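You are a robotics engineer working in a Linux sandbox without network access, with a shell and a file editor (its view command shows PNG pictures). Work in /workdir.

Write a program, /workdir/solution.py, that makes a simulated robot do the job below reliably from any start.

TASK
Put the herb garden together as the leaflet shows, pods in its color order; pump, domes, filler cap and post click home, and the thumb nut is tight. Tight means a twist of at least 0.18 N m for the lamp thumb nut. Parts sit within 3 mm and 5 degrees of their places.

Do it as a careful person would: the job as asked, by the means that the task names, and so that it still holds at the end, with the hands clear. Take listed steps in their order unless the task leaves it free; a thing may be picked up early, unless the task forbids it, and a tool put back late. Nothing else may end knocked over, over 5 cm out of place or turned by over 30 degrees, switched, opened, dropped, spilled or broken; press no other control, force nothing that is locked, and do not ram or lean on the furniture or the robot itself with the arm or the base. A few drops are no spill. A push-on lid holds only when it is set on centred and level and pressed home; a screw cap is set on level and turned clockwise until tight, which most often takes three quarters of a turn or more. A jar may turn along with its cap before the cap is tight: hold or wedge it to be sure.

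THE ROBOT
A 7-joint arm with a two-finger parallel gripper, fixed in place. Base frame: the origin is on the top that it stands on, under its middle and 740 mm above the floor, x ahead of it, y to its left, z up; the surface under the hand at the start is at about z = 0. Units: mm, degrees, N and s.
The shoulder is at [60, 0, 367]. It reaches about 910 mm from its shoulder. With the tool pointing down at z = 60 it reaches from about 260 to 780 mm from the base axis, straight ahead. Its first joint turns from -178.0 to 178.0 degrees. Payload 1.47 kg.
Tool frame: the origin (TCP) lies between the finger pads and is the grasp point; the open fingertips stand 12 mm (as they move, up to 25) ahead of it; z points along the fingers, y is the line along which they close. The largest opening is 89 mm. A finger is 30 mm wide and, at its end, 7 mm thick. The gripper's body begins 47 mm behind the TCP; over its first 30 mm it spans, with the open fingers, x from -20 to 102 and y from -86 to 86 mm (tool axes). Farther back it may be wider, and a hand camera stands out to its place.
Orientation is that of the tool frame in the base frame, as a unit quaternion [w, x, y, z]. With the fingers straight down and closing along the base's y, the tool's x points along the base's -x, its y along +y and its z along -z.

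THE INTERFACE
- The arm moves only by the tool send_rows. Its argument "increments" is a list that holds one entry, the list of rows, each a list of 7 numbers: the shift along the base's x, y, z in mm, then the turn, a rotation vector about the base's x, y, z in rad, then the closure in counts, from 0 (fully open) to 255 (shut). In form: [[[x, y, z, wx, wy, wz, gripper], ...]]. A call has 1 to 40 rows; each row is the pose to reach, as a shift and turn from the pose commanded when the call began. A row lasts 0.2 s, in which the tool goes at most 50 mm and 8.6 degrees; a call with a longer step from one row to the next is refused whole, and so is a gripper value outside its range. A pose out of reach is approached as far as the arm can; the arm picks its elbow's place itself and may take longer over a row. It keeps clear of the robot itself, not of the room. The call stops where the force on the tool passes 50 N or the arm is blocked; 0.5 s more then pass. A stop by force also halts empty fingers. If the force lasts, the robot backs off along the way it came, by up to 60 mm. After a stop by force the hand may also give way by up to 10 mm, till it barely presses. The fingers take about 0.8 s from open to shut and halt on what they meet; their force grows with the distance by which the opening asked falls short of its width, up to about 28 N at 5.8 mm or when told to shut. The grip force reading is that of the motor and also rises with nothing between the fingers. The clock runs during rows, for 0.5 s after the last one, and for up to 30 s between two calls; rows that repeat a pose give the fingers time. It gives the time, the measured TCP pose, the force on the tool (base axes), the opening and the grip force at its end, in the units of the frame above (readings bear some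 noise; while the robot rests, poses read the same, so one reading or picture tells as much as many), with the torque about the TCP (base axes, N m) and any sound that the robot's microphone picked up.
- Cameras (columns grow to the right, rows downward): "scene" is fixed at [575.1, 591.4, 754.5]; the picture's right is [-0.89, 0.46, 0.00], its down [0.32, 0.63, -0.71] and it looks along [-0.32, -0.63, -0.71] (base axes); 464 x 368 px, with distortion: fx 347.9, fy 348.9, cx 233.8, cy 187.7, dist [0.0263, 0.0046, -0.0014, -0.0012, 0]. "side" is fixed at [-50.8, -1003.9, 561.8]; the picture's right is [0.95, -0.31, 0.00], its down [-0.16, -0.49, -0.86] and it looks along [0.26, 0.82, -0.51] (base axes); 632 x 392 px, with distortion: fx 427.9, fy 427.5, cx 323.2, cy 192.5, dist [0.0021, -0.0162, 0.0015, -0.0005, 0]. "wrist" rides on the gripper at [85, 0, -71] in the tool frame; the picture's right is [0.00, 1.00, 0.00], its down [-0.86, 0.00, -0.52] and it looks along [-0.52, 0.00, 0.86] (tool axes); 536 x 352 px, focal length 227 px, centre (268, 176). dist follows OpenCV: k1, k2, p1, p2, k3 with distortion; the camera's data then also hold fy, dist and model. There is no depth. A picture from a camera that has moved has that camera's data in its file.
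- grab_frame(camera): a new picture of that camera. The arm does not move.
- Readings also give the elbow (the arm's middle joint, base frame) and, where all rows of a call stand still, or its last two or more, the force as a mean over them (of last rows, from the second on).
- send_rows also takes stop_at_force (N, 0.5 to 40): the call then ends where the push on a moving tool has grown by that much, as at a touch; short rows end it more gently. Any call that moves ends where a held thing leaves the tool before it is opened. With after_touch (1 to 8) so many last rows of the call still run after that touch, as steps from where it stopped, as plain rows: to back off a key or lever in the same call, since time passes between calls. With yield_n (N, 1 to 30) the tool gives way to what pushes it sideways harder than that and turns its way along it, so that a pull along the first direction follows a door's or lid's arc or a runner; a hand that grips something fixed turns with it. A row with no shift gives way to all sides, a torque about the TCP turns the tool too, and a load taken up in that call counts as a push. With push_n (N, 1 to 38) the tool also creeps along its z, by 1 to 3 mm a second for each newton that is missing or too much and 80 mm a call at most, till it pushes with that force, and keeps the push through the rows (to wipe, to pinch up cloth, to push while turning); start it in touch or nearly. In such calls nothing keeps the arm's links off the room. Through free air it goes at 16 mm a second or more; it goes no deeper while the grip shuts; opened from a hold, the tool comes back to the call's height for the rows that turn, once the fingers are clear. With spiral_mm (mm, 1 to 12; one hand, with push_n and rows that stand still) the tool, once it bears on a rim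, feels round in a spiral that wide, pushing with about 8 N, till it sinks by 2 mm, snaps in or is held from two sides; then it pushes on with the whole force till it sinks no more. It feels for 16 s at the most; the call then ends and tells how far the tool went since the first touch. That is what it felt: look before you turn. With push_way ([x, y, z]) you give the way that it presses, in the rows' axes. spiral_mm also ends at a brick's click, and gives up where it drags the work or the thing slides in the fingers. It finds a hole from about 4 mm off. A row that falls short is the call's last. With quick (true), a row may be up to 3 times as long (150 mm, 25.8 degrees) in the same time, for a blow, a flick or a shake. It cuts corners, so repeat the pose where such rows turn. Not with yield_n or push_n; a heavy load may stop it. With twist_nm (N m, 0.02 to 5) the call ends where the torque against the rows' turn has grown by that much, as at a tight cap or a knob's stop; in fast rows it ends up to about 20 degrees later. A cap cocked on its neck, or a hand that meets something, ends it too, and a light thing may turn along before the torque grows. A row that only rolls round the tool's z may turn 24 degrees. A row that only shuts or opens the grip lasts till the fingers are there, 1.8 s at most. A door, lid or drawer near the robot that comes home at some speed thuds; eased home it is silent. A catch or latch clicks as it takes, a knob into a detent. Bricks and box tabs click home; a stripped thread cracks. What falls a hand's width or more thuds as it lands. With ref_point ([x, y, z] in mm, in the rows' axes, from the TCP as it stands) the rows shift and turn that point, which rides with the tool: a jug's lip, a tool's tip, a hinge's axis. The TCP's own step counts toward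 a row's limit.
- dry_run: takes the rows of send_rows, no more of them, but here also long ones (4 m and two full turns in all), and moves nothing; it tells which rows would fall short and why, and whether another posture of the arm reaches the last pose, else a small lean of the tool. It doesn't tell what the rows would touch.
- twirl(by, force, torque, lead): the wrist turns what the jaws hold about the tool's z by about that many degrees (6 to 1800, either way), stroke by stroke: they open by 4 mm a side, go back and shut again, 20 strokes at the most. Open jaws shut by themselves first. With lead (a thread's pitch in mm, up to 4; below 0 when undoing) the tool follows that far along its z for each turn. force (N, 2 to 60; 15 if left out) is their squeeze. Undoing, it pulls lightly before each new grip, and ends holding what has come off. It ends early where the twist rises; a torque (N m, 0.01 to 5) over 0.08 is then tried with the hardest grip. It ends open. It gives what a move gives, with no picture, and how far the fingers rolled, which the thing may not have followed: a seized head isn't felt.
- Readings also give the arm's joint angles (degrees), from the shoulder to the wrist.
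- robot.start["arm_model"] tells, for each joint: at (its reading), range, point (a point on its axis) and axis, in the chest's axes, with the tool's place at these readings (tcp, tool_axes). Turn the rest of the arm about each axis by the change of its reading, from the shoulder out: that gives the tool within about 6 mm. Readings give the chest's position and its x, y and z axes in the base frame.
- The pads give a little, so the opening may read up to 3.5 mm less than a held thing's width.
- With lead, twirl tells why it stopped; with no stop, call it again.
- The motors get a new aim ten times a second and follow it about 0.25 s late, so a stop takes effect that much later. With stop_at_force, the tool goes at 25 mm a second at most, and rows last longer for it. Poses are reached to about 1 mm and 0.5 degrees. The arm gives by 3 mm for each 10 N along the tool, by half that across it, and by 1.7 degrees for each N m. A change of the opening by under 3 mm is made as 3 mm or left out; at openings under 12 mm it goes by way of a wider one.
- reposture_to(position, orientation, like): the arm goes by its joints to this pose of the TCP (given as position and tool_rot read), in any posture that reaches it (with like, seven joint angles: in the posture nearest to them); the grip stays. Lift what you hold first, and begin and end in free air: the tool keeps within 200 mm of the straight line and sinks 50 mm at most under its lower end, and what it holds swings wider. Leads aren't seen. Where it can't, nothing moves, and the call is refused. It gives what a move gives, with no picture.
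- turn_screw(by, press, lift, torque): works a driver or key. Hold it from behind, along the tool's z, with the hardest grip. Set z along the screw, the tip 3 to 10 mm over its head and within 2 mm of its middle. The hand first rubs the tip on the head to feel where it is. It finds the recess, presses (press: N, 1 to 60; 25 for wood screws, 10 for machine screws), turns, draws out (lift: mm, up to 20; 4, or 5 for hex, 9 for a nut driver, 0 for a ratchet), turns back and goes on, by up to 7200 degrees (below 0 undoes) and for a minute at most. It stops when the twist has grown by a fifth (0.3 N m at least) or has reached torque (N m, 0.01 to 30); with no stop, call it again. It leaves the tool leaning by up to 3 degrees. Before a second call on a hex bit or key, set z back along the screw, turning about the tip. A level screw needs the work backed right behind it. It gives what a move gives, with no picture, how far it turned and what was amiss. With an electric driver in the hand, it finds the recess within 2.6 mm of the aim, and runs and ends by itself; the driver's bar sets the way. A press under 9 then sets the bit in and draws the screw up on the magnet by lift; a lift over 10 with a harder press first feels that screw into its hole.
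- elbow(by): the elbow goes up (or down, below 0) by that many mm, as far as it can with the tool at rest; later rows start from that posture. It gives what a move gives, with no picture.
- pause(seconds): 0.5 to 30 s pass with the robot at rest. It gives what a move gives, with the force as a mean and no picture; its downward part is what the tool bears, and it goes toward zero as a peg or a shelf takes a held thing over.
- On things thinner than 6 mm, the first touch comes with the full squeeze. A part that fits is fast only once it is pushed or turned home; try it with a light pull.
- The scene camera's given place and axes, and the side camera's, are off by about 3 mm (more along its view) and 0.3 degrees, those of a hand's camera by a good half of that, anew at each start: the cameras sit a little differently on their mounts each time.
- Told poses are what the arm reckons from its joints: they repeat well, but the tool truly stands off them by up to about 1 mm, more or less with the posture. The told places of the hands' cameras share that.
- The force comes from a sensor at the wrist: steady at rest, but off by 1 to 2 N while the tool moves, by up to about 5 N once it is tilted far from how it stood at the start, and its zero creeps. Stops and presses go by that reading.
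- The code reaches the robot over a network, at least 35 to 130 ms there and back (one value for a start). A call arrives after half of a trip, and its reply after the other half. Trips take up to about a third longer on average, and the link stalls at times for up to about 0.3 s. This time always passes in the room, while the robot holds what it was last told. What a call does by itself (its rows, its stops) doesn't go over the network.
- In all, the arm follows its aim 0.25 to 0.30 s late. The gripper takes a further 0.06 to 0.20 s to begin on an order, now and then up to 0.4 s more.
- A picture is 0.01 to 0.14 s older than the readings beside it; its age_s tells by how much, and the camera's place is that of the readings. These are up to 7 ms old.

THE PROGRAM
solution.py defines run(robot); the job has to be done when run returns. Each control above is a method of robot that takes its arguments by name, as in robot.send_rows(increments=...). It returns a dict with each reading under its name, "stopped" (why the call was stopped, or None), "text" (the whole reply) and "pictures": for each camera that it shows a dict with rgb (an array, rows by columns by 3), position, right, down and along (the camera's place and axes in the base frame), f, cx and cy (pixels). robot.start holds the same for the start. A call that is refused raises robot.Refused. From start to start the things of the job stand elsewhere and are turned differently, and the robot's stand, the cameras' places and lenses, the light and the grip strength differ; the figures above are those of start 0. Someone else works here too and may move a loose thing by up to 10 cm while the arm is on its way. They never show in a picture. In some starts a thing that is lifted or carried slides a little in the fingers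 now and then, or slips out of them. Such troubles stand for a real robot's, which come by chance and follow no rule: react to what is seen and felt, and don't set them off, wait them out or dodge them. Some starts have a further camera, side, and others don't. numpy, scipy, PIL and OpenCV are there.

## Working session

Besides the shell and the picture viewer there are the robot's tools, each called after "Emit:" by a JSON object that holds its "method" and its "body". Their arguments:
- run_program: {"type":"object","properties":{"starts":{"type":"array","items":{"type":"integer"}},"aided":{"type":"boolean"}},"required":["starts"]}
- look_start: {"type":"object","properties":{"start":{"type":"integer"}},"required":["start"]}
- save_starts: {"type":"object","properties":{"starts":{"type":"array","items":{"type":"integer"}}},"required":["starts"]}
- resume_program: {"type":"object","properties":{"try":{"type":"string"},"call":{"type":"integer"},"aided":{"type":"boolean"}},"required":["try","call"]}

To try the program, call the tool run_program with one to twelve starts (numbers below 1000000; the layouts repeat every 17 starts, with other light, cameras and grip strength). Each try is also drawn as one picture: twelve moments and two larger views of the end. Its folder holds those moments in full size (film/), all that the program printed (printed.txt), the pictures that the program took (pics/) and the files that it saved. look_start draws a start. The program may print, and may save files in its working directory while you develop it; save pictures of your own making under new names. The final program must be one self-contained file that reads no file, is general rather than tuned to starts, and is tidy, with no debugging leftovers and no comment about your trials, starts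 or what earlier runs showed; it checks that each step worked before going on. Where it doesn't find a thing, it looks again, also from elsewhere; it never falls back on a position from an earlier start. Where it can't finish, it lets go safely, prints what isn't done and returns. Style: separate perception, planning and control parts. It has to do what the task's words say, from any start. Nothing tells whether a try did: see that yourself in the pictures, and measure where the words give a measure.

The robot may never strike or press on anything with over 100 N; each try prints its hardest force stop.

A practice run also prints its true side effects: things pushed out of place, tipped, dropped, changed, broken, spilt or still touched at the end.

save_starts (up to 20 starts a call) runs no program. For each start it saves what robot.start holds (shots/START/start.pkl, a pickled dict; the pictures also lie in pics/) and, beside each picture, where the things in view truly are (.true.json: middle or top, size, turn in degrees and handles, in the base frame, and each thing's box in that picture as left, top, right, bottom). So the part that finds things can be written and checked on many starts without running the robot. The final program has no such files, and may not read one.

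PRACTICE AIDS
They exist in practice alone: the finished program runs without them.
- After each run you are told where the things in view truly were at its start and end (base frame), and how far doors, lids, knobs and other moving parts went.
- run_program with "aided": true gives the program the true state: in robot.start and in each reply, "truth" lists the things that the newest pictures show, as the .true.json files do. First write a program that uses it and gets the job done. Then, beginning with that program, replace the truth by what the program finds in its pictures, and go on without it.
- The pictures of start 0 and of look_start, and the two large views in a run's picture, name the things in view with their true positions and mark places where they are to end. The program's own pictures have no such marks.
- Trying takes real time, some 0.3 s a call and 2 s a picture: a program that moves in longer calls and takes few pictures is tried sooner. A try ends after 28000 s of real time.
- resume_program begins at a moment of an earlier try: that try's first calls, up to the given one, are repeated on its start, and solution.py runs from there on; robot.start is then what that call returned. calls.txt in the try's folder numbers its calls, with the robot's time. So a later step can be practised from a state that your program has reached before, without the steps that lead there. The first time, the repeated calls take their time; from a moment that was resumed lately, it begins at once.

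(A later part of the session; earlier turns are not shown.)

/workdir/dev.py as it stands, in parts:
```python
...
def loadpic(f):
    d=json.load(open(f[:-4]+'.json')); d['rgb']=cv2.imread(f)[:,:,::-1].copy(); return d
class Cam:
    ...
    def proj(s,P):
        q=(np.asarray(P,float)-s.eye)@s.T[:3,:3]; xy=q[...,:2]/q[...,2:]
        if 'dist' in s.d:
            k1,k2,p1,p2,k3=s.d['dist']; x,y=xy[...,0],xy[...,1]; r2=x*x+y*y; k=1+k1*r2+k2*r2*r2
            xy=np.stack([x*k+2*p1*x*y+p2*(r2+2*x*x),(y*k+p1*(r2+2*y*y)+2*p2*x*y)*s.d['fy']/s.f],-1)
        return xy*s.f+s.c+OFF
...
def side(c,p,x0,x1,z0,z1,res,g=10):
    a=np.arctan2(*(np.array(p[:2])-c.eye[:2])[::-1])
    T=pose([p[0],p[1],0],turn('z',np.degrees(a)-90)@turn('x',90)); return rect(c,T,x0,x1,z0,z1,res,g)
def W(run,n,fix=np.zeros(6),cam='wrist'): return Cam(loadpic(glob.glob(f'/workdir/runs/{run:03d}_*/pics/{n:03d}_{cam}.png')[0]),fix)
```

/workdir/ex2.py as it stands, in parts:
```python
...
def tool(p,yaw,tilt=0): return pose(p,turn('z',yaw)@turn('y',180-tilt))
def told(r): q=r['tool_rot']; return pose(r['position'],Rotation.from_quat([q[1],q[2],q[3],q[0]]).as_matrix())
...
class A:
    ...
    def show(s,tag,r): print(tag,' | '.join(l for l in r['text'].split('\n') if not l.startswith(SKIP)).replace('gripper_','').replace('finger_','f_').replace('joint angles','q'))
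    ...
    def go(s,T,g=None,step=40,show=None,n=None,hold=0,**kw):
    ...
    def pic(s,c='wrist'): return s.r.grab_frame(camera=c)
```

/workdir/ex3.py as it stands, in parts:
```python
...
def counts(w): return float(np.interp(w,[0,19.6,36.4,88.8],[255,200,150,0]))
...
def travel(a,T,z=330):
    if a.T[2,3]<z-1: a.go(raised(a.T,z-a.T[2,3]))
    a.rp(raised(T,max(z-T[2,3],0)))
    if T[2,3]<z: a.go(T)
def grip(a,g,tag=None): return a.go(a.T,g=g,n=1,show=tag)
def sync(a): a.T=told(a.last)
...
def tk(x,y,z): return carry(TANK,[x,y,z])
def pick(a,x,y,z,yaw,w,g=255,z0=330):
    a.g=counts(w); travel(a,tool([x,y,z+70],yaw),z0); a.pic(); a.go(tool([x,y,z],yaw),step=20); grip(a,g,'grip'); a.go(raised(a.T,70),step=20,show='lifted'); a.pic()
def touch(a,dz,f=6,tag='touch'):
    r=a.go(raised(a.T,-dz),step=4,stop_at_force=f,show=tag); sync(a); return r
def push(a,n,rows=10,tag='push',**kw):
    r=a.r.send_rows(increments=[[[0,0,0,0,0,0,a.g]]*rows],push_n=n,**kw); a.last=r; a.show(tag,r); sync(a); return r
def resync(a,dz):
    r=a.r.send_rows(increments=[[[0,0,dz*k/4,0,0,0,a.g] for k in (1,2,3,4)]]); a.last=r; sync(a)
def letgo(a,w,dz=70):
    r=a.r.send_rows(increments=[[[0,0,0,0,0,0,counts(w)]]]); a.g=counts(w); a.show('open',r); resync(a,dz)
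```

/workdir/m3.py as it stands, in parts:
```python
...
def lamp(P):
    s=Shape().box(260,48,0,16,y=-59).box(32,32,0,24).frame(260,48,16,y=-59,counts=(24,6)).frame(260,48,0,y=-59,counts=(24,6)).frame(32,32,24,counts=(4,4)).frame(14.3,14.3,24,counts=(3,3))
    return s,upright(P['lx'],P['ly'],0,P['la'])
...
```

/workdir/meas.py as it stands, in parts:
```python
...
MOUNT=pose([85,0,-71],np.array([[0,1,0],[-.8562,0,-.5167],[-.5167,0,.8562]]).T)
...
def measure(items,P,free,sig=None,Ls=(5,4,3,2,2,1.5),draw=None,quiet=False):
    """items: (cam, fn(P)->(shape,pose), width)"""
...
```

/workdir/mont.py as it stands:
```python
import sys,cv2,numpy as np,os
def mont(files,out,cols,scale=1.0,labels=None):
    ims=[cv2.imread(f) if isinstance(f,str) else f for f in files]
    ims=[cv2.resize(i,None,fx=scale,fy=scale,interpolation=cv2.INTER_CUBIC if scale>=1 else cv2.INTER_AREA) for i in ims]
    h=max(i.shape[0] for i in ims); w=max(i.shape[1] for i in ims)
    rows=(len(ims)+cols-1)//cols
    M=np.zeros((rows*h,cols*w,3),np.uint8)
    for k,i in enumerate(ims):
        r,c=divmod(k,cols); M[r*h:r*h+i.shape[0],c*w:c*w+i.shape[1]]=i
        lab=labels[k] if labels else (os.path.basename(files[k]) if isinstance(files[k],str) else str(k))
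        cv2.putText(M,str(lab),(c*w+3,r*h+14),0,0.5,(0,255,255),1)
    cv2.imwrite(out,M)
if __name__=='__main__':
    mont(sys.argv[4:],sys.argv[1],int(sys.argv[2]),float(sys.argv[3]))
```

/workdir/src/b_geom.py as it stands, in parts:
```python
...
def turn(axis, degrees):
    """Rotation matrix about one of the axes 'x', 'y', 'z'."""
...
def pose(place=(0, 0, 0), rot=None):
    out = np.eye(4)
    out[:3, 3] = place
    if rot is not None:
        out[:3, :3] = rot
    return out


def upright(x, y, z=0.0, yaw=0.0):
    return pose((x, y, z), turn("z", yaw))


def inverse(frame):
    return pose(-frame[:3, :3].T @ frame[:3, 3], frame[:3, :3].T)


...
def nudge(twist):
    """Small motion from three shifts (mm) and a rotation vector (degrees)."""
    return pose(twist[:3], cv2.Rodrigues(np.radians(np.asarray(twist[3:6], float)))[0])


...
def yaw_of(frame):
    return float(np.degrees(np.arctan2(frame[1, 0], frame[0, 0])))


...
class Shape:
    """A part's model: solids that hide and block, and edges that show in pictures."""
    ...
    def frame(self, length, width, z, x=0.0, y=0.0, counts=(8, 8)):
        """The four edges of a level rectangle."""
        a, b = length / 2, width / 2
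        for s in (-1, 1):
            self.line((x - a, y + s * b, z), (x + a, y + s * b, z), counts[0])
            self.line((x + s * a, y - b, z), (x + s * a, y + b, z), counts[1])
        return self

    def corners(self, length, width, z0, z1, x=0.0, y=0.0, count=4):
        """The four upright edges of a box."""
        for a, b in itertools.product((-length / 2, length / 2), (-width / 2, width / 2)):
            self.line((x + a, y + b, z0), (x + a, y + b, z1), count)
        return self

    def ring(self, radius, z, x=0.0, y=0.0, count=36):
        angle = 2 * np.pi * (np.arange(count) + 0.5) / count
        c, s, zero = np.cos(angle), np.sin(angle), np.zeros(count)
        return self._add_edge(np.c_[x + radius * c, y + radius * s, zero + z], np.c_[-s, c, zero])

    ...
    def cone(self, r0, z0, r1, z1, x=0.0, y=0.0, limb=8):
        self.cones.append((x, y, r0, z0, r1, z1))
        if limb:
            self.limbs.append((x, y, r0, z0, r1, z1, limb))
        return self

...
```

View /workdir/v/a.png

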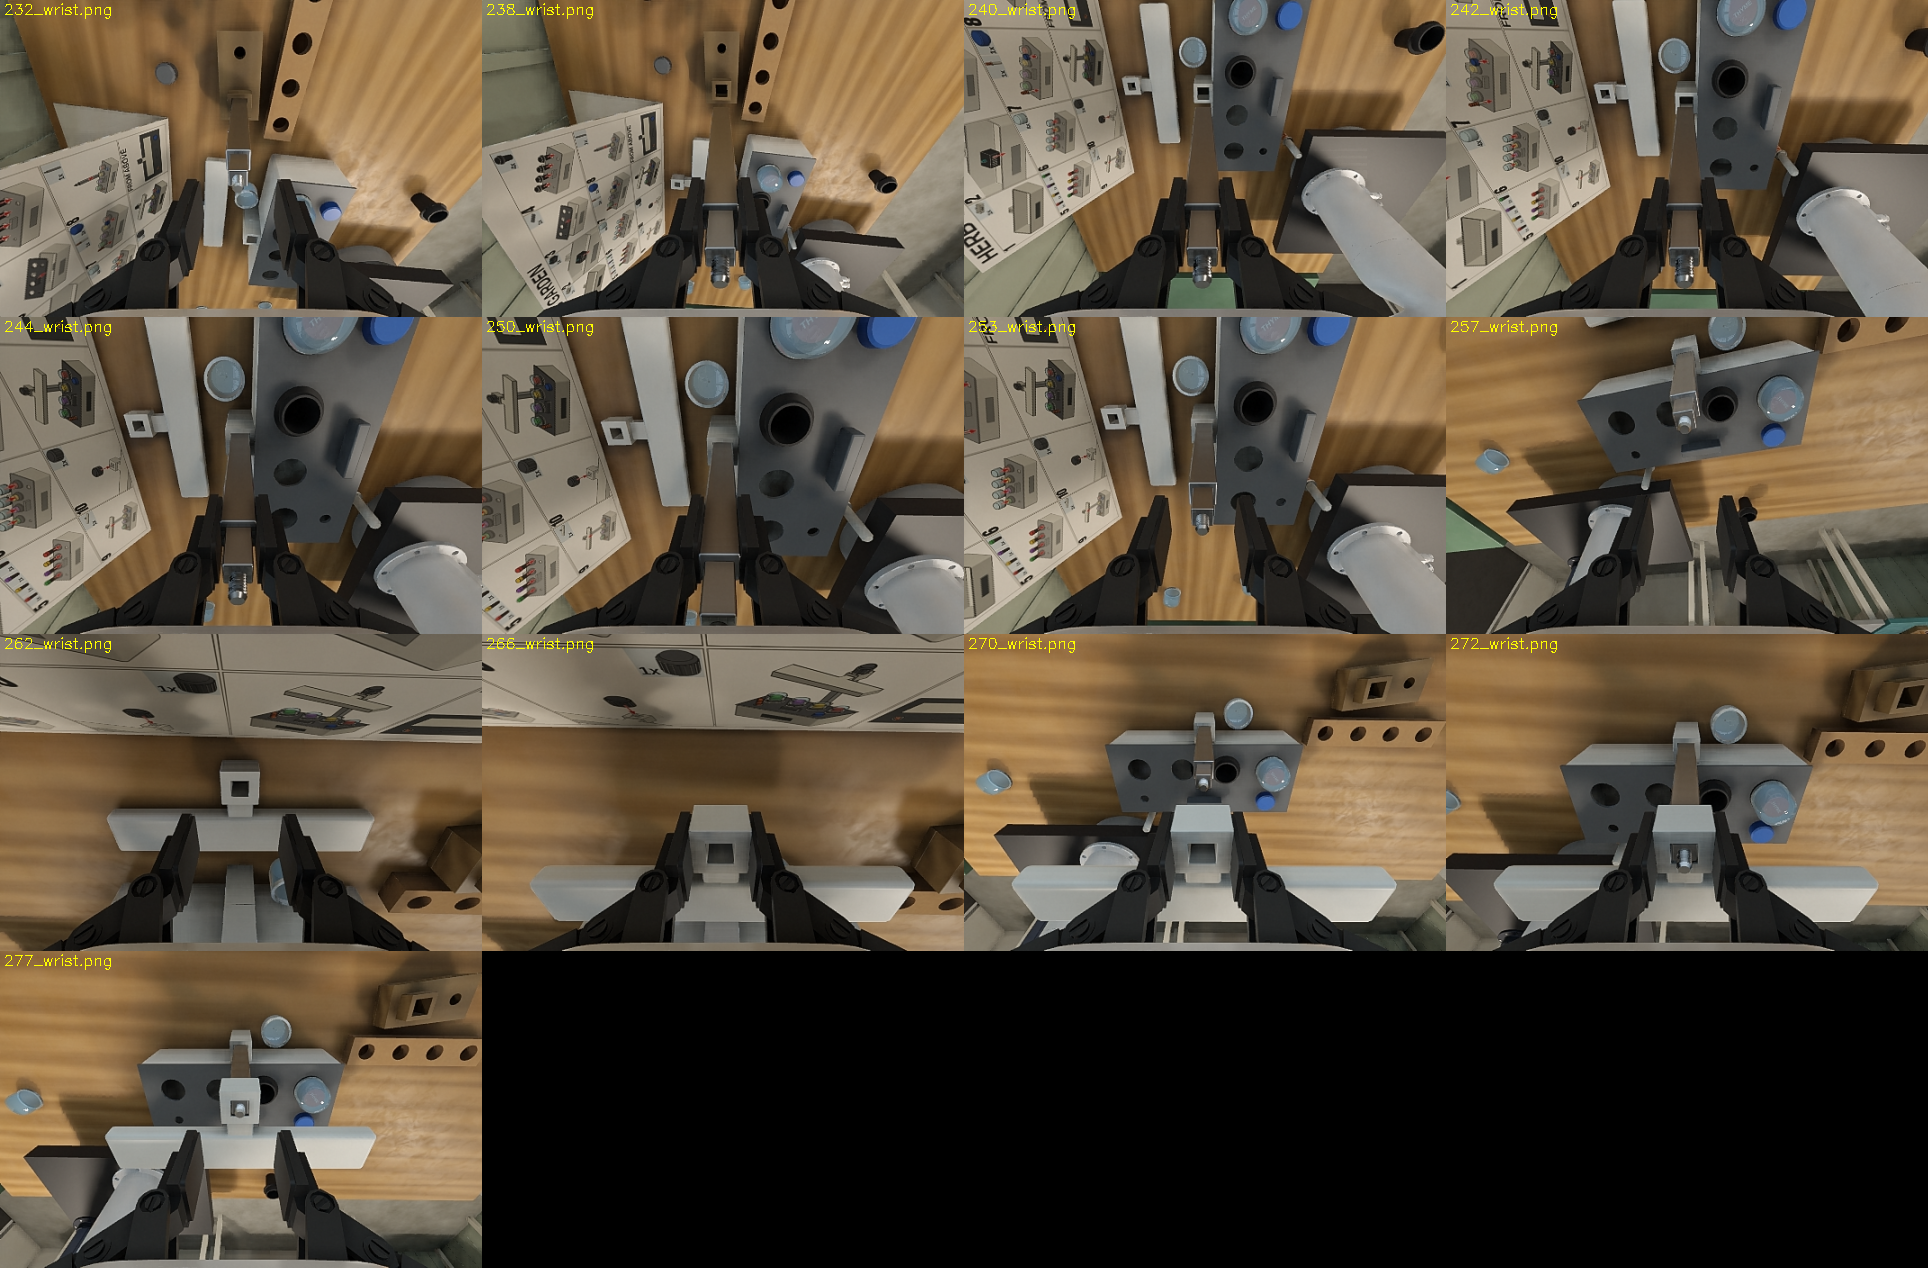

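```bash
cd /workdir
cat > solution.py <<'E'
exec(open('/workdir/ex3.py').read())
TANK=upright(258,-200,0,-89.0)
def run(robot):
    a=A(robot); a.g=counts(45); a.pic()
    pick(a,510.3,-465.3,28,130,55,z0=330)
    h=tk(0,81,0)
    travel(a,tool([h[0],h[1],310],140),330); a.pic()
    touch(a,50,3); a.pic(); push(a,4)
    for k in range(3):
        r=robot.twirl(by=360,lead=1.5,torque=0.25); print(r['text']); print([k for k in r]); a.pic()
    sync(a); a.g=counts(45); resync(a,60); a.pic()
E
```

```text
(no output)
```

Emit:
{"method": "resume_program", "body": {"try": "013_start32", "call": 233}}

```text
start 32: the program ran to its end; ended at 365 s after 24 calls; force stops 0; side effects: none; picture: runs/014_start32/film.png
truly, at the start (base frame, mm): herb garden tank middle [275.0, -200.0, 44.0], turned -89.0 degrees; planting deck middle [291.0, 66.0, 18.0], turned -3.0 degrees; grow basket middle [-16.0, -477.0, 29.0], turned -136.0 degrees; basil seed pod middle [369.0, -744.0, 32.0], turned 90.0 degrees; grow basket middle [535.0, -590.0, 29.0], turned -140.0 degrees; chive seed pod middle [278.0, -723.0, 32.0], turned 170.0 degrees; grow basket middle [-30.0, -285.0, 29.0], turned -12.0 degrees; dill seed pod middle [449.0, -602.0, 32.0], turned -163.0 degrees; grow basket middle [109.0, -550.0, 29.0], turned -139.0 degrees; thyme seed pod middle [237.0, -458.0, 32.0], turned -127.0 degrees; water gauge middle [408.0, -518.0, 57.0], turned -82.0 degrees; grow lamp middle [444.0, -196.0, 12.0], turned -88.0 degrees; water pump middle [183.0, -526.0, 20.0], turned 82.0 degrees; grow dome middle [337.0, 289.0, 19.0], turned -38.0 degrees; grow dome middle [357.0, 203.0, 19.0], turned -155.0 degrees; grow dome middle [425.0, 317.0, 19.0], turned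 81.0 degrees
truly, at the end (base frame, mm): herb garden tank middle [274.0, -200.0, 44.0], turned -89.0 degrees; planting deck middle [257.0, -199.0, 97.0], turned -89.0 degrees; grow basket middle [281.0, -234.0, 79.0], turned -125.0 degrees; basil seed pod middle [369.0, -744.0, 32.0], turned 90.0 degrees; grow basket middle [535.0, -590.0, 29.0], turned -140.0 degrees; chive seed pod middle [278.0, -723.0, 32.0], turned 170.0 degrees; grow basket middle [-30.0, -285.0, 29.0], turned -12.0 degrees; dill seed pod middle [449.0, -602.0, 32.0], turned -163.0 degrees; grow basket middle [281.0, -308.0, 79.0], turned -156.0 degrees; thyme seed pod middle [281.0, -309.0, 86.0], turned -140.0 degrees; water gauge middle [151.0, -86.0, 49.0], turned 176.0 degrees; grow lamp middle [305.0, -199.0, 231.0], turned -89.0 degrees; grow dome middle [357.0, -256.0, 19.0], turned -81.0 degrees; grow dome middle [281.0, -308.0, 114.0], turned 105.0 degrees; grow dome middle [425.0, 317.0, 19.0], turned 81.0 degrees; grow dome middle [209.0, 252.0, 19.0], turned -30.0 degrees
sition: [339.2, -198.8, 282.0] | force: [-0.4, 1.0, -0.4] | torque: [-0.12, -0.01, -0.02] | width: 29.6 | f_force: 27.4 | stopped in row 10: the force on the tool changed by as much as was asked; the commanded pose now lies on the row's line, as far along as the tool got
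push position: [339.4, -198.8, 282.0] | force: [-0.3, 0.9, 4.6] | mean force: [-0.54, 1.01, 3.78] | torque: [-0.13, 0.03, -0.02] | width: 29.6 | f_force: 27.9
time: 358.8
position: [337.0, -199.6, 279.4]
tool_rot: [0.002, 0.866, -0.499, -0.002]
force: [0.1, 0.8, -0.8]
mean force: [0.19, 0.84, -0.45]
torque: [-0.12, 0.02, -0.02]
gripper_width: 0.0
finger_force: 20.3
joint angles: [-55.6, -22.8, 19.1, 146.3, 8.5, 55.9, 17.2]
elbow: [36.0, 66.0, 656.1]
chest position: [0.0, -0.0, 367.0]
chest axes: [[1.0, 0.0, 0.0], [0.0, 1.0, 0.0], [0.0, 0.0, 1.0]]
heard: thud
fingers rolled: 200.0
strokes: 2
stopped: the grip shut on nothing
['stopped', 'text', 'time', 'position', 'tool_rot', 'force', 'mean force', 'torque', 'gripper_width', 'finger_force', 'joint angles', 'elbow', 'chest position', 'chest axes', 'heard', 'fingers rolled', 'strokes', 'pictures']
time: 360.9
position: [337.0, -199.6, 279.4]
tool_rot: [0.002, 0.866, -0.499, -0.002]
force: [0.2, 0.7, -0.9]
mean force: [0.21, 0.68, -0.82]
torque: [-0.11, 0.04, -0.03]
gripper_width: 0.0
finger_force: 19.9
joint angles: [-55.6, -22.8, 19.1, 146.3, 8.5, 55.9, 17.2]
elbow: [36.0, 66.0, 656.1]
chest position: [0.0, -0.0, 367.0]
chest axes: [[1.0, 0.0, 0.0], [0.0, 1.0, 0.0], [0.0, 0.0, 1.0]]
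fingers rolled: 0.0
strokes: 0
stopped: the jaws are shut, and hold nothing
['stopped', 'text', 'time', 'position', 'tool_rot', 'force', 'mean force', 'torque', 'gripper_width', 'finger_force', 'joint angles', 'elbow', 'chest position', 'chest axes', 'fingers rolled', 'strokes', 'pictures']
time: 363.1
position: [337.0, -199.6, 279.4]
tool_rot: [0.002, 0.866, -0.499, -0.002]
force: [0.2, 0.6, -0.8]
mean force: [0.16, 0.64, -0.8]
torque: [-0.09, 0.03, -0.02]
gripper_width: 0.0
finger_force: 20.3
joint angles: [-55.7, -22.8, 19.1, 146.3, 8.5, 55.9, 17.2]
elbow: [36.0, 66.0, 656.1]
chest position: [0.0, -0.0, 367.0]
chest axes: [[1.0, 0.0, 0.0], [0.0, 1.0, 0.0], [0.0, 0.0, 1.0]]
fingers rolled: 0.0
strokes: 0
stopped: the jaws are shut, and hold nothing
['stopped', 'text', 'time', 'position', 'tool_rot', 'force', 'mean force', 'torque', 'gripper_width', 'finger_force', 'joint angles', 'elbow', 'chest position', 'chest axes', 'fingers rolled', 'strokes', 'pictures']
```

```bash
cd /workdir && head -3 runs/014_start32/printed.txt | cut -c1-220; python3 mont.py v/a.png 3 1.2 $(ls runs/014_start32/pics/*wrist.png | tail -n 8 | sed -n '1,5p;8p'); tail -22 runs/014_start32/calls.txt | tr '\n' ';'
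```

```text
grip [ 510.3 -465.3   28. ] position: [510.6, -465.0, 27.9] | force: [-0.1, 0.9, -0.6] | mean force: [0.1, 0.81, -0.71] | torque: [-0.15, 0.03, -0.02] | width: 29.6 | f_force: 27.8
lifted [ 510.3 -465.3   98. ] position: [509.8, -464.4, 97.6] | force: [0.0, 0.8, -1.5] | torque: [-0.12, 0.0, -0.02] | width: 29.6 | f_force: 27.8
touch [ 339.  -198.6  260. ] position: [339.2, -198.8, 282.0] | force: [-0.4, 1.0, -0.4] | torque: [-0.12, -0.01, -0.02] | width: 29.6 | f_force: 27.4 | stopped in row 10: the force on the tool changed by as much as was 
236 320.6 s reposture_to;237 322.6 s send_rows;238 322.6 s grab_frame;239 324.2 s send_rows;240 325.6 s send_rows;241 326.9 s send_rows;242 327.0 s grab_frame;243 328.8 s send_rows;244 331.1 s reposture_to;245 331.9 s send_rows;246 331.9 s grab_frame;247 334.4 s send_rows;248 334.4 s grab_frame;249 337.0 s send_rows;250 358.8 s twirl;251 358.8 s grab_frame;252 360.9 s twirl;253 361.0 s grab_frame;254 363.1 s twirl;255 363.1 s grab_frame;256 364.5 s send_rows;257 364.6 s grab_frame;
```

View /workdir/v/a.png

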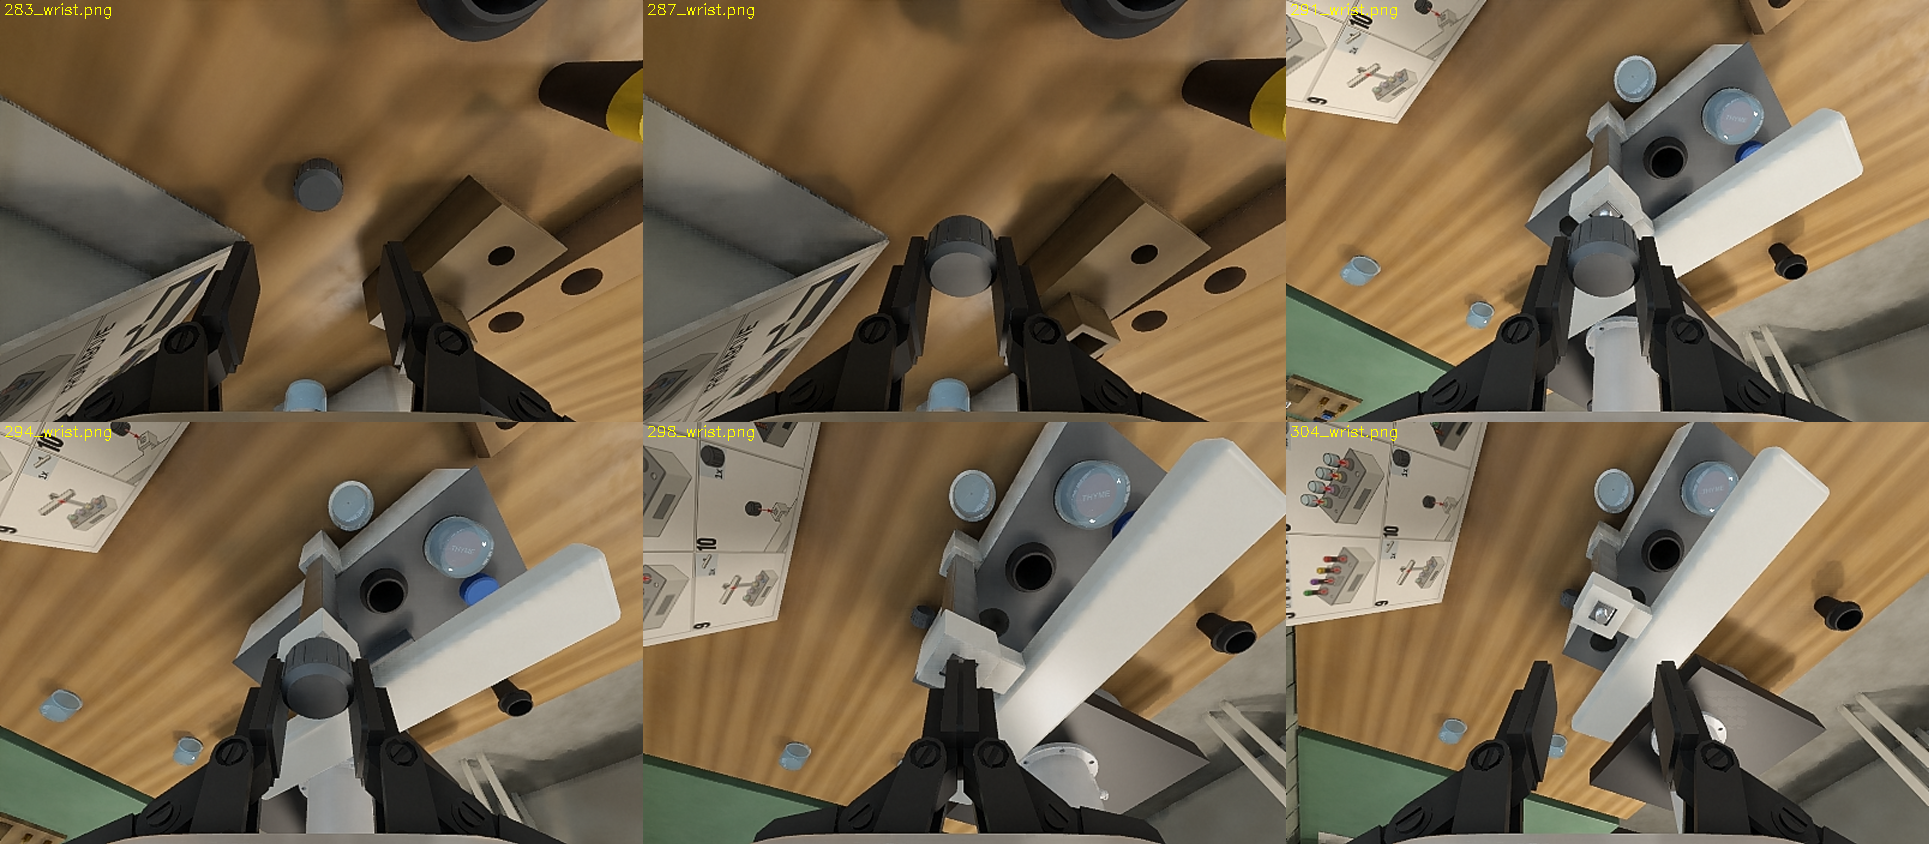

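```bash
cd /workdir && cat > m4.py <<'E'
exec(open('/workdir/m3.py').read().split("P=dict(tx")[0])
P=dict(tx=259,ty=-200.3,ta=-89,dx=291,dy=66,da=-3,lx=444+33.5,ly=-196+1.2,la=-88,c0=0,c1=0,c2=0,c3=0,c4=0,c5=0)
sig={'c0':1.5,'c1':1.5,'c2':2,'c3':.2,'c4':.2,'c5':.2}
def sees(c,x,y): uv=c.proj([x,y,20]); return 0<uv[0]<536 and 0<uv[1]<330 and np.hypot(x-c.eye[0],y-c.eye[1])<420
it=[(c,f,88.8) for c in cams+[W(9,5),W(9,10)] for f,k in ((tank,'t'),(deck,'d'),(lamp,'l')) if sees(c,P[k+'x'],P[k+'y'])]+[(W(9,42),deck,45),(W(13,262),lamp,50)]
P=measure(it,P,list(P),sig,Ls=(4,3,2,1.5,1.5))
C={k:P[k] for k in sig}; o=[]
def lamp2(P):
    s=lamp(P)[0]; return s,upright(P['lx'],P['ly'],P['lz'],P['la'])@nudge([0,0,0,P['rx'],P['ry'],0])
for v,w in (((13,277),45),((14,280),45),((14,304),45)):
    try: measure([(W(*v),lamp2,w)],{**C,**dict(lx=339,ly=-199,lz=219,la=-89,rx=0,ry=0)},['lx','ly','lz','la','rx','ry'],draw=(o,500))
    except Exception as e: print(e)
def top(P):
    s=Shape().box(32,32,0,P['h']).frame(32,32,P['h'],counts=(6,6)).frame(P['hole'],P['hole'],P['h'],counts=(5,5)).corners(32,32,0,P['h'])
    return s,upright(P['lx'],P['ly'],219,P['la'])
measure([(W(13,277),top,45),(W(14,304),top,45)],{**C,**dict(lx=339,ly=-199,la=-89,h=24,hole=14.3)},['lx','ly','la','h','hole'],draw=(o,400))
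def nut(P):
    T=W(14,287).told@inverse(MOUNT)
    return Shape().cone(P['r'],0,P['r'],P['h'],limb=0).ring(P['r'],0).ring(P['r2'],P['H']),T@pose([P['x'],P['y'],P['z']],turn('x',180))
measure([(W(14,287),nut,29.6)],{**C,**dict(x=0,y=0,z=28,r=15,h=17,r2=13.5,H=20)},['x','y','r2','H'],draw=(o,400))
mont(o,'v/a.png',3)
E
python3 m4.py; ls runs/014_start32/pics | tail -18 | grep png
```

```text
rms 0.19 n 1274 tx=258.48(0.03) ty=-200.91(0.04) ta=-88.96(0.02) dx=290.04(0.04) dy=66.01(0.04) da=-2.54(0.02) lx=478.32(0.05) ly=-194.86(0.07) la=-87.81(0.04) c0=2.26(0.05) c1=-0.72(0.06) c2=-1.80(0.04) c3=-0.20(0.01) c4=-0.18(0.01) c5=-0.12(0.01)
rms 0.13 n 37 lx=338.90(0.14) ly=-199.49(0.07) lz=220.05(0.19) la=-89.06(0.09) rx=1.80(0.14) ry=-0.00(0.05)
list index out of range
rms 0.13 n 48 lx=338.88(0.10) ly=-199.59(0.09) lz=221.07(0.21) la=-89.11(0.07) rx=2.85(0.16) ry=0.14(0.07)
rms 0.15 n 58 lx=338.12(0.08) ly=-199.68(0.05) la=-88.94(0.28) h=26.21(0.16) hole=15.43(0.10)
rms 0.15 n 2 x=-2.93(0.19) y=0.47(0.17) r2=13.88(0.37) H=17.43(1.21)
279_wrist.png
283_wrist.png
287_wrist.png
291_wrist.png
294_wrist.png
298_wrist.png
300_wrist.png
302_wrist.png
304_wrist.png
```

View /workdir/v/a.png

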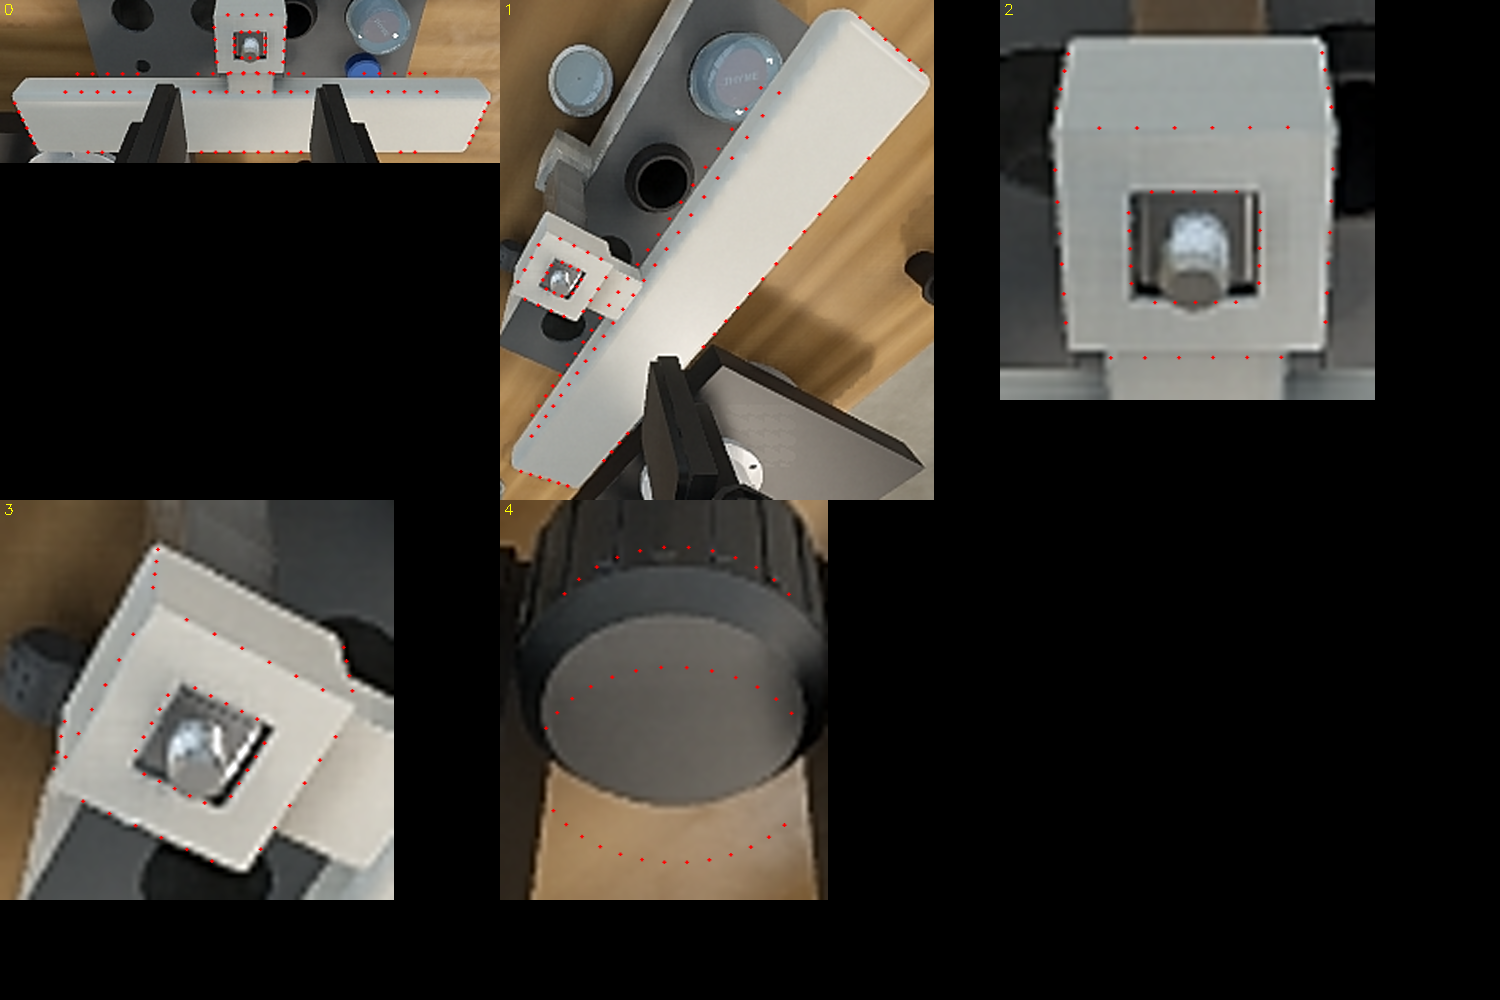

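```bash
cd /workdir && cat > m5.py <<'E'
exec(open('/workdir/meas.py').read())
C=dict(c0=2.26,c1=-0.72,c2=-1.80,c3=-0.20,c4=-0.18,c5=-0.12); fx=np.array(list(C.values())); o=[]
def shape(P): return Shape().cone(P['r'],0,P['r'],P['h'],limb=4).cone(P['r'],P['h'],P['r2'],P['H'],limb=0).ring(P['r'],0).ring(P['r'],P['h']).ring(P['r2'],P['H'])
def nut(P): return shape(P),upright(P['x'],P['y'])
c=W(14,287,fx); T=c.told@inverse(MOUNT)
def held(P): return shape(P),T@pose([P['hx'],P['hy'],P['hz']],turn('x',180))
P={**C,**dict(x=511,y=-465.5,r=15,h=14,r2=12.7,H=18,hx=2,hy=0,hz=27.9)}
P=measure([(W(14,283),nut,55),(W(11,168),nut,32),(W(12,213),nut,35),(W(12,218),nut,15)],P,['x','y','r','h','r2','H'],draw=(o,330),sig=dict(r=1,h=2,r2=1,H=2))
P=measure([(c,held,29.6)],P,['hx','hy'],Ls=(12,8,5,3,2))
P=measure([(c,held,29.6)],P,['hx','hy','h','r2','H'],draw=(o,330),Ls=(4,3,2,2))
o.append(side(W(12,213,fx),[P['x'],P['y']],-25,25,-10,40,0.15,5))
mont(o,'v/a.png',3)
E
python3 m5.py
```

```text
rms 0.24 n 75 x=513.85(0.04) y=-470.93(0.07) r=13.15(0.05) h=18.17(0.17) r2=13.29(0.05) H=18.67(0.11)
rms 0.27 n 21 hx=5.10(0.06) hy=0.86(0.05)
rms 0.14 n 3 hx=0.69(0.24) hy=0.15(0.11) h=18.17(5.00) r2=13.29(5.00) H=18.67(5.00)
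```

View /workdir/v/a.png

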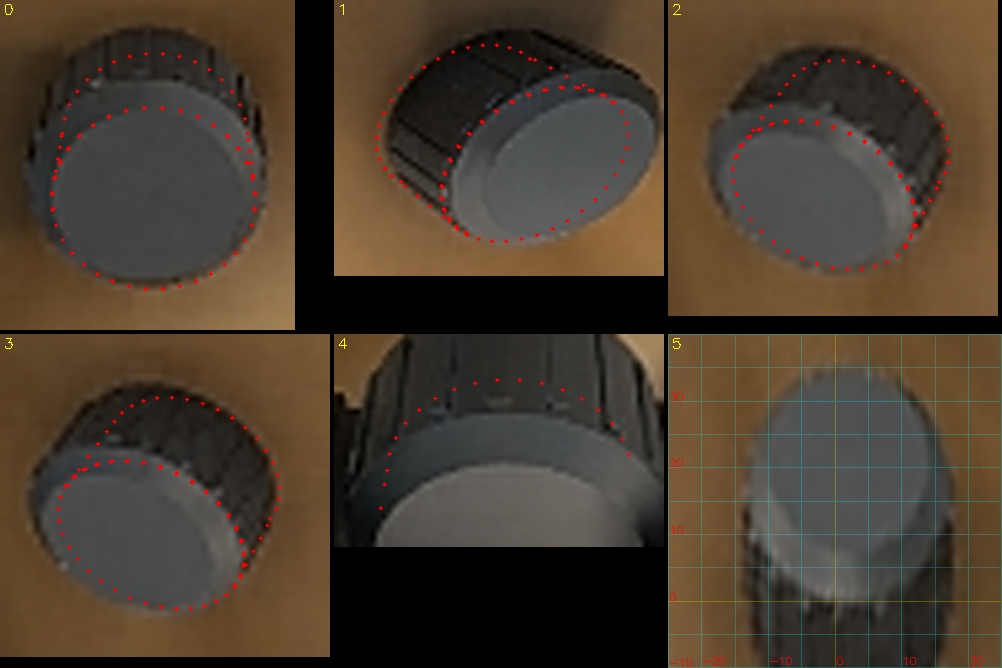

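```bash
cd /workdir && sed -i 's/x=511,y=-465.5,r=15,h=14,r2=12.7,H=18,hx=2/x=514,y=-469.5,r=15,h=17,r2=12,H=21,hx=5.5/; s/Ls=(12,8,5,3,2)/Ls=(4,3,2)/; s/sig=dict(r=1,h=2,r2=1,H=2)/sig=dict(r=.3,h=2,r2=1,H=2),Ls=(3,2,2,1.5,1.5)/' m5.py && python3 m5.py
```

```text
rms 0.21 n 153 x=515.90(0.03) y=-471.92(0.03) r=15.01(0.03) h=18.85(0.07) r2=12.07(0.04) H=22.18(0.06)
rms 0.24 n 36 hx=9.21(0.04) hy=0.45(0.04)
rms 0.13 n 53 hx=8.66(0.06) hy=0.45(0.03) h=18.39(0.10) r2=12.10(0.03) H=21.47(0.08)
```

View /workdir/v/a.png

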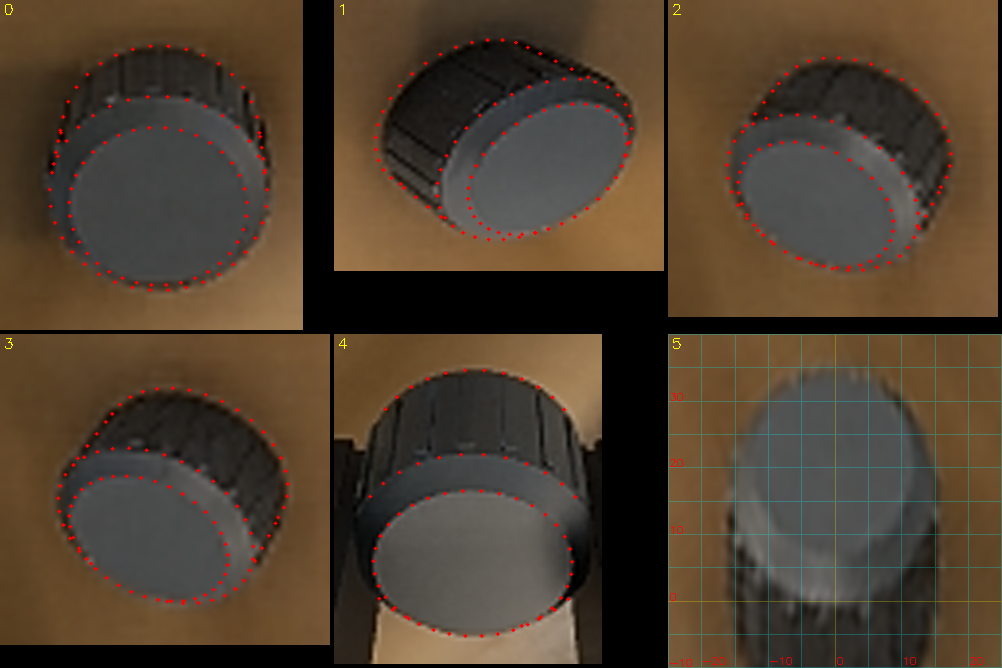

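```bash
cd /workdir && cat > solution.py <<'E'
exec(open('/workdir/ex3.py').read())
def run(robot):
    a=A(robot); a.g=counts(45); a.pic()
    pick(a,515.9,-471.9,28,130,55,z0=330)
    travel(a,tool([338.6,-199.5,310],140),330); a.pic()
    touch(a,50,3); a.pic(); push(a,4)
    for k in range(3):
        r=robot.twirl(by=360,lead=1.5,torque=0.25); a.show('twirl',r); print(r['time'],r['joint angles']); a.pic()
    sync(a); a.g=counts(45); resync(a,60); a.pic()
E
```

```text
(no output)
```

Emit:
{"method": "resume_program", "body": {"try": "013_start32", "call": 233}}

```text
start 32: the program ran to its end; ended at 417 s after 24 calls; force stops 0; side effects: none; picture: runs/015_start32/film.png
truly, at the start (base frame, mm): herb garden tank middle [275.0, -200.0, 44.0], turned -89.0 degrees; planting deck middle [291.0, 66.0, 18.0], turned -3.0 degrees; grow basket middle [-16.0, -477.0, 29.0], turned -136.0 degrees; basil seed pod middle [369.0, -744.0, 32.0], turned 90.0 degrees; grow basket middle [535.0, -590.0, 29.0], turned -140.0 degrees; chive seed pod middle [278.0, -723.0, 32.0], turned 170.0 degrees; grow basket middle [-30.0, -285.0, 29.0], turned -12.0 degrees; dill seed pod middle [449.0, -602.0, 32.0], turned -163.0 degrees; grow basket middle [109.0, -550.0, 29.0], turned -139.0 degrees; thyme seed pod middle [237.0, -458.0, 32.0], turned -127.0 degrees; water gauge middle [408.0, -518.0, 57.0], turned -82.0 degrees; grow lamp middle [444.0, -196.0, 12.0], turned -88.0 degrees; water pump middle [183.0, -526.0, 20.0], turned 82.0 degrees; grow dome middle [337.0, 289.0, 19.0], turned -38.0 degrees; grow dome middle [357.0, 203.0, 19.0], turned -155.0 degrees; grow dome middle [425.0, 317.0, 19.0], turned 81.0 degrees
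truly, at the end (base frame, mm): herb garden tank middle [274.0, -200.0, 44.0], turned -89.0 degrees; planting deck middle [258.0, -199.0, 97.0], turned -89.0 degrees; grow basket middle [281.0, -234.0, 79.0], turned -125.0 degrees; basil seed pod middle [369.0, -744.0, 32.0], turned 90.0 degrees; grow basket middle [535.0, -590.0, 29.0], turned -140.0 degrees; chive seed pod middle [278.0, -723.0, 32.0], turned 170.0 degrees; grow basket middle [-30.0, -285.0, 29.0], turned -12.0 degrees; dill seed pod middle [449.0, -602.0, 32.0], turned -163.0 degrees; grow basket middle [282.0, -308.0, 79.0], turned -156.0 degrees; thyme seed pod middle [281.0, -309.0, 86.0], turned -140.0 degrees; water gauge middle [151.0, -86.0, 49.0], turned 176.0 degrees; grow lamp middle [305.0, -200.0, 231.0], turned -89.0 degrees; grow dome middle [357.0, -256.0, 19.0], turned -81.0 degrees; grow dome middle [282.0, -308.0, 114.0], turned 105.0 degrees; grow dome middle [425.0, 317.0, 19.0], turned 81.0 degrees; grow dome middle [209.0, 252.0, 19.0], turned -30.0 degrees
grip [ 515.9 -471.9   28. ] position: [516.0, -472.0, 28.3] | force: [-0.1, 0.8, -1.0] | mean force: [0.05, 0.82, -0.98] | torque: [-0.13, 0.0, -0.03] | width: 29.6 | f_force: 27.1
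lifted [ 515.9 -471.9   98. ] position: [515.2, -471.0, 97.8] | force: [0.0, 1.1, -1.1] | torque: [-0.17, 0.02, -0.02] | width: 29.6 | f_force: 27.6
touch [ 338.6 -199.5  260. ] position: [339.2, -199.8, 281.7] | force: [-0.2, 0.9, -0.3] | torque: [-0.06, 0.06, -0.02] | width: 29.6 | f_force: 27.6 | stopped in row 9: the force on the tool changed by as much as was asked; the commanded pose now lies on the row's line, as far along as the tool got
push position: [339.2, -199.3, 278.9] | force: [1.7, 3.3, -0.9] | mean force: [-1.45, 2.44, 3.01] | torque: [-0.07, 0.07, -0.04] | width: 29.6 | f_force: 28.0
twirl position: [339.2, -199.8, 277.4] | force: [0.1, 0.8, -0.5] | mean force: [0.08, 0.98, -0.7] | torque: [-0.13, 0.02, -0.03] | width: 44.7 | f_force: 0.1 | fingers rolled: 360.0 | strokes: 3
358.5 [-73.6, -26.1, 36.0, 145.9, 18.1, 57.1, 169.2]
twirl position: [338.9, -199.0, 276.0] | force: [0.0, 0.3, -0.8] | mean force: [-0.14, 0.33, -0.66] | torque: [-0.05, 0.01, -0.02] | width: 44.4 | f_force: 0.1 | fingers rolled: 360.0 | strokes: 3
387.1 [-73.8, -26.7, 36.5, 146.5, 18.5, 56.5, 169.3]
twirl position: [338.9, -198.8, 274.1] | force: [0.2, 0.9, -0.5] | mean force: [0.19, 0.9, -0.65] | torque: [-0.15, 0.03, -0.03] | width: 44.4 | f_force: 0.0 | fingers rolled: 360.0 | strokes: 3
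415.5 [-74.0, -26.4, 36.8, 146.6, 18.5, 56.2, 169.3]
```

```bash
cd /workdir && ls runs/015_start32/pics | tail -18 | grep png | tr '\n' ' '; tail -2 runs/015_start32/calls.txt; cat > m6.py <<'E'
exec(open('/workdir/meas.py').read())
import sys
C=dict(c0=2.26,c1=-0.72,c2=-1.80,c3=-0.20,c4=-0.18,c5=-0.12); fx=np.array(list(C.values())); o=[]
NUT=Shape().cone(15,0,15,18.7,limb=4).cone(15,18.7,12.1,22,limb=0).ring(15,0).ring(15,18.7).ring(12.1,22)
def nut(P): return NUT,upright(P['x'],P['y'],P['z'])
run=int(sys.argv[1]); z=float(sys.argv[2])
for f in sorted(glob.glob(f'runs/{run:03d}_*/pics/*wrist.png'))[-int(sys.argv[3]):]:
    c=Cam(loadpic(f),fx); P=measure([(c,nut,44)],{**C,**dict(x=338.8,y=-199.5,z=z)},['x','y','z'],Ls=(6,4,3,2,2)); z=P['z']; o.append(c.rgb[:,:,::-1].copy())
mont(o,'v/a.png',3)
E
python3 m6.py 15 251 5
```

```text
280_wrist.png 284_wrist.png 288_wrist.png 293_wrist.png 295_wrist.png 299_wrist.png 302_wrist.png 305_wrist.png 307_wrist.png 256 416.9 s send_rows
257 417.0 s grab_frame
rms 0.23 n 45 x=338.20(0.11) y=-200.04(0.10) z=253.07(0.14)
rms 0.25 n 42 x=339.16(0.12) y=-199.37(0.10) z=249.30(0.16)
rms 0.25 n 41 x=339.02(0.12) y=-199.43(0.11) z=247.99(0.15)
rms 0.23 n 43 x=339.32(0.11) y=-199.68(0.10) z=246.60(0.14)
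rms 0.24 n 49 x=338.60(0.15) y=-199.36(0.13) z=247.84(0.32)
```

View /workdir/v/a.png

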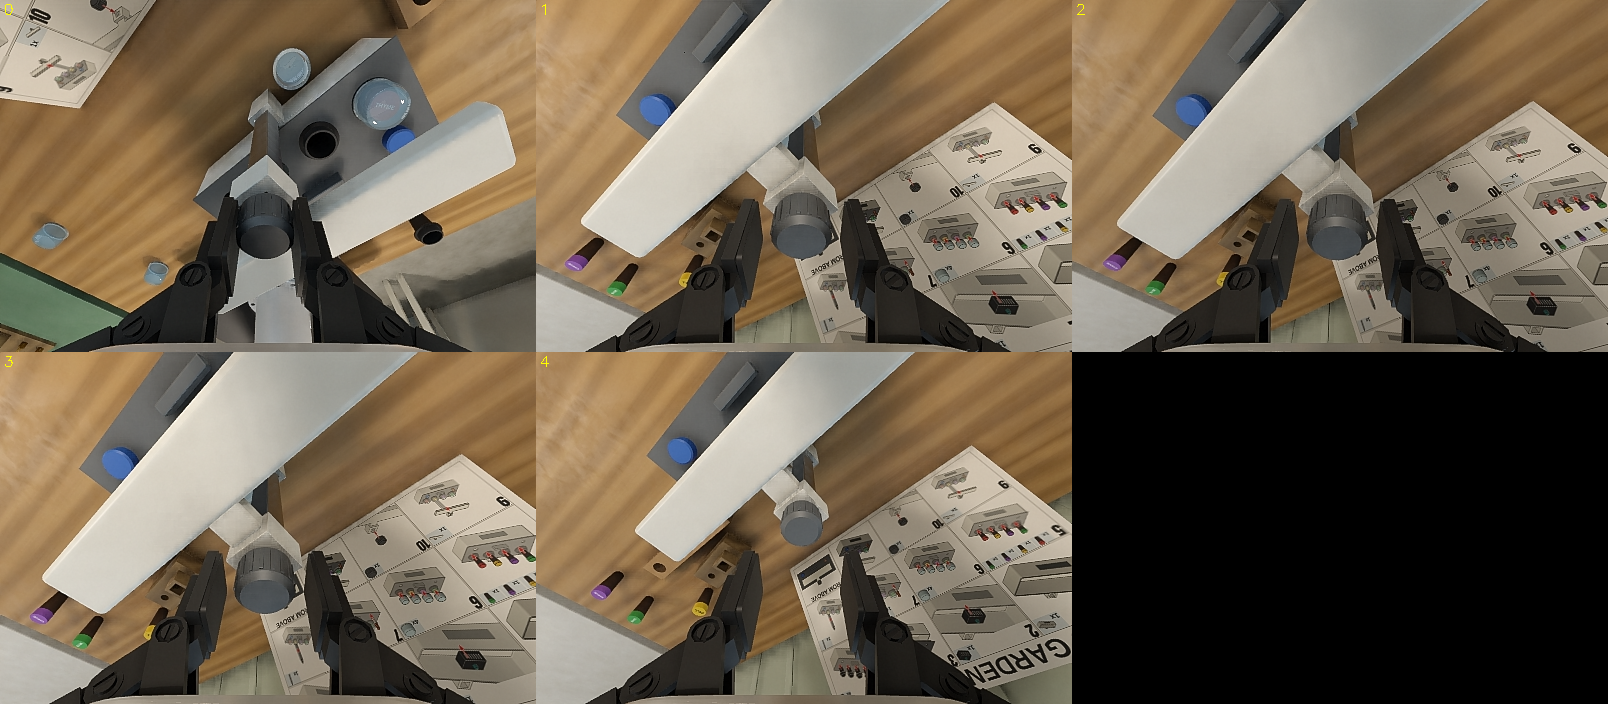

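```bash
cd /workdir && cat > solution.py <<'E'
exec(open('/workdir/ex3.py').read())
def run(robot):
    a=A(robot); a.g=counts(45)
    for k in range(2):
        r=robot.twirl(by=1500,lead=1.3,torque=0.3); a.show('twirl',r); print(r['time'],r['joint angles']); a.pic()
    a.last=r; sync(a)
    a.go(a.T@pose(rot=turn('z',-40)),g=counts(45)); grip(a,255,'grip')
    r=robot.send_rows(increments=[[[0,0,0,0,0,-np.radians(k),255] for k in range(1,21)]],twist_nm=0.3); a.show('twist',r); print(yaw_of(told(r))-yaw_of(a.T)); a.last=r
    letgo(a,45); a.pic()
E
```

```text
(no output)
```

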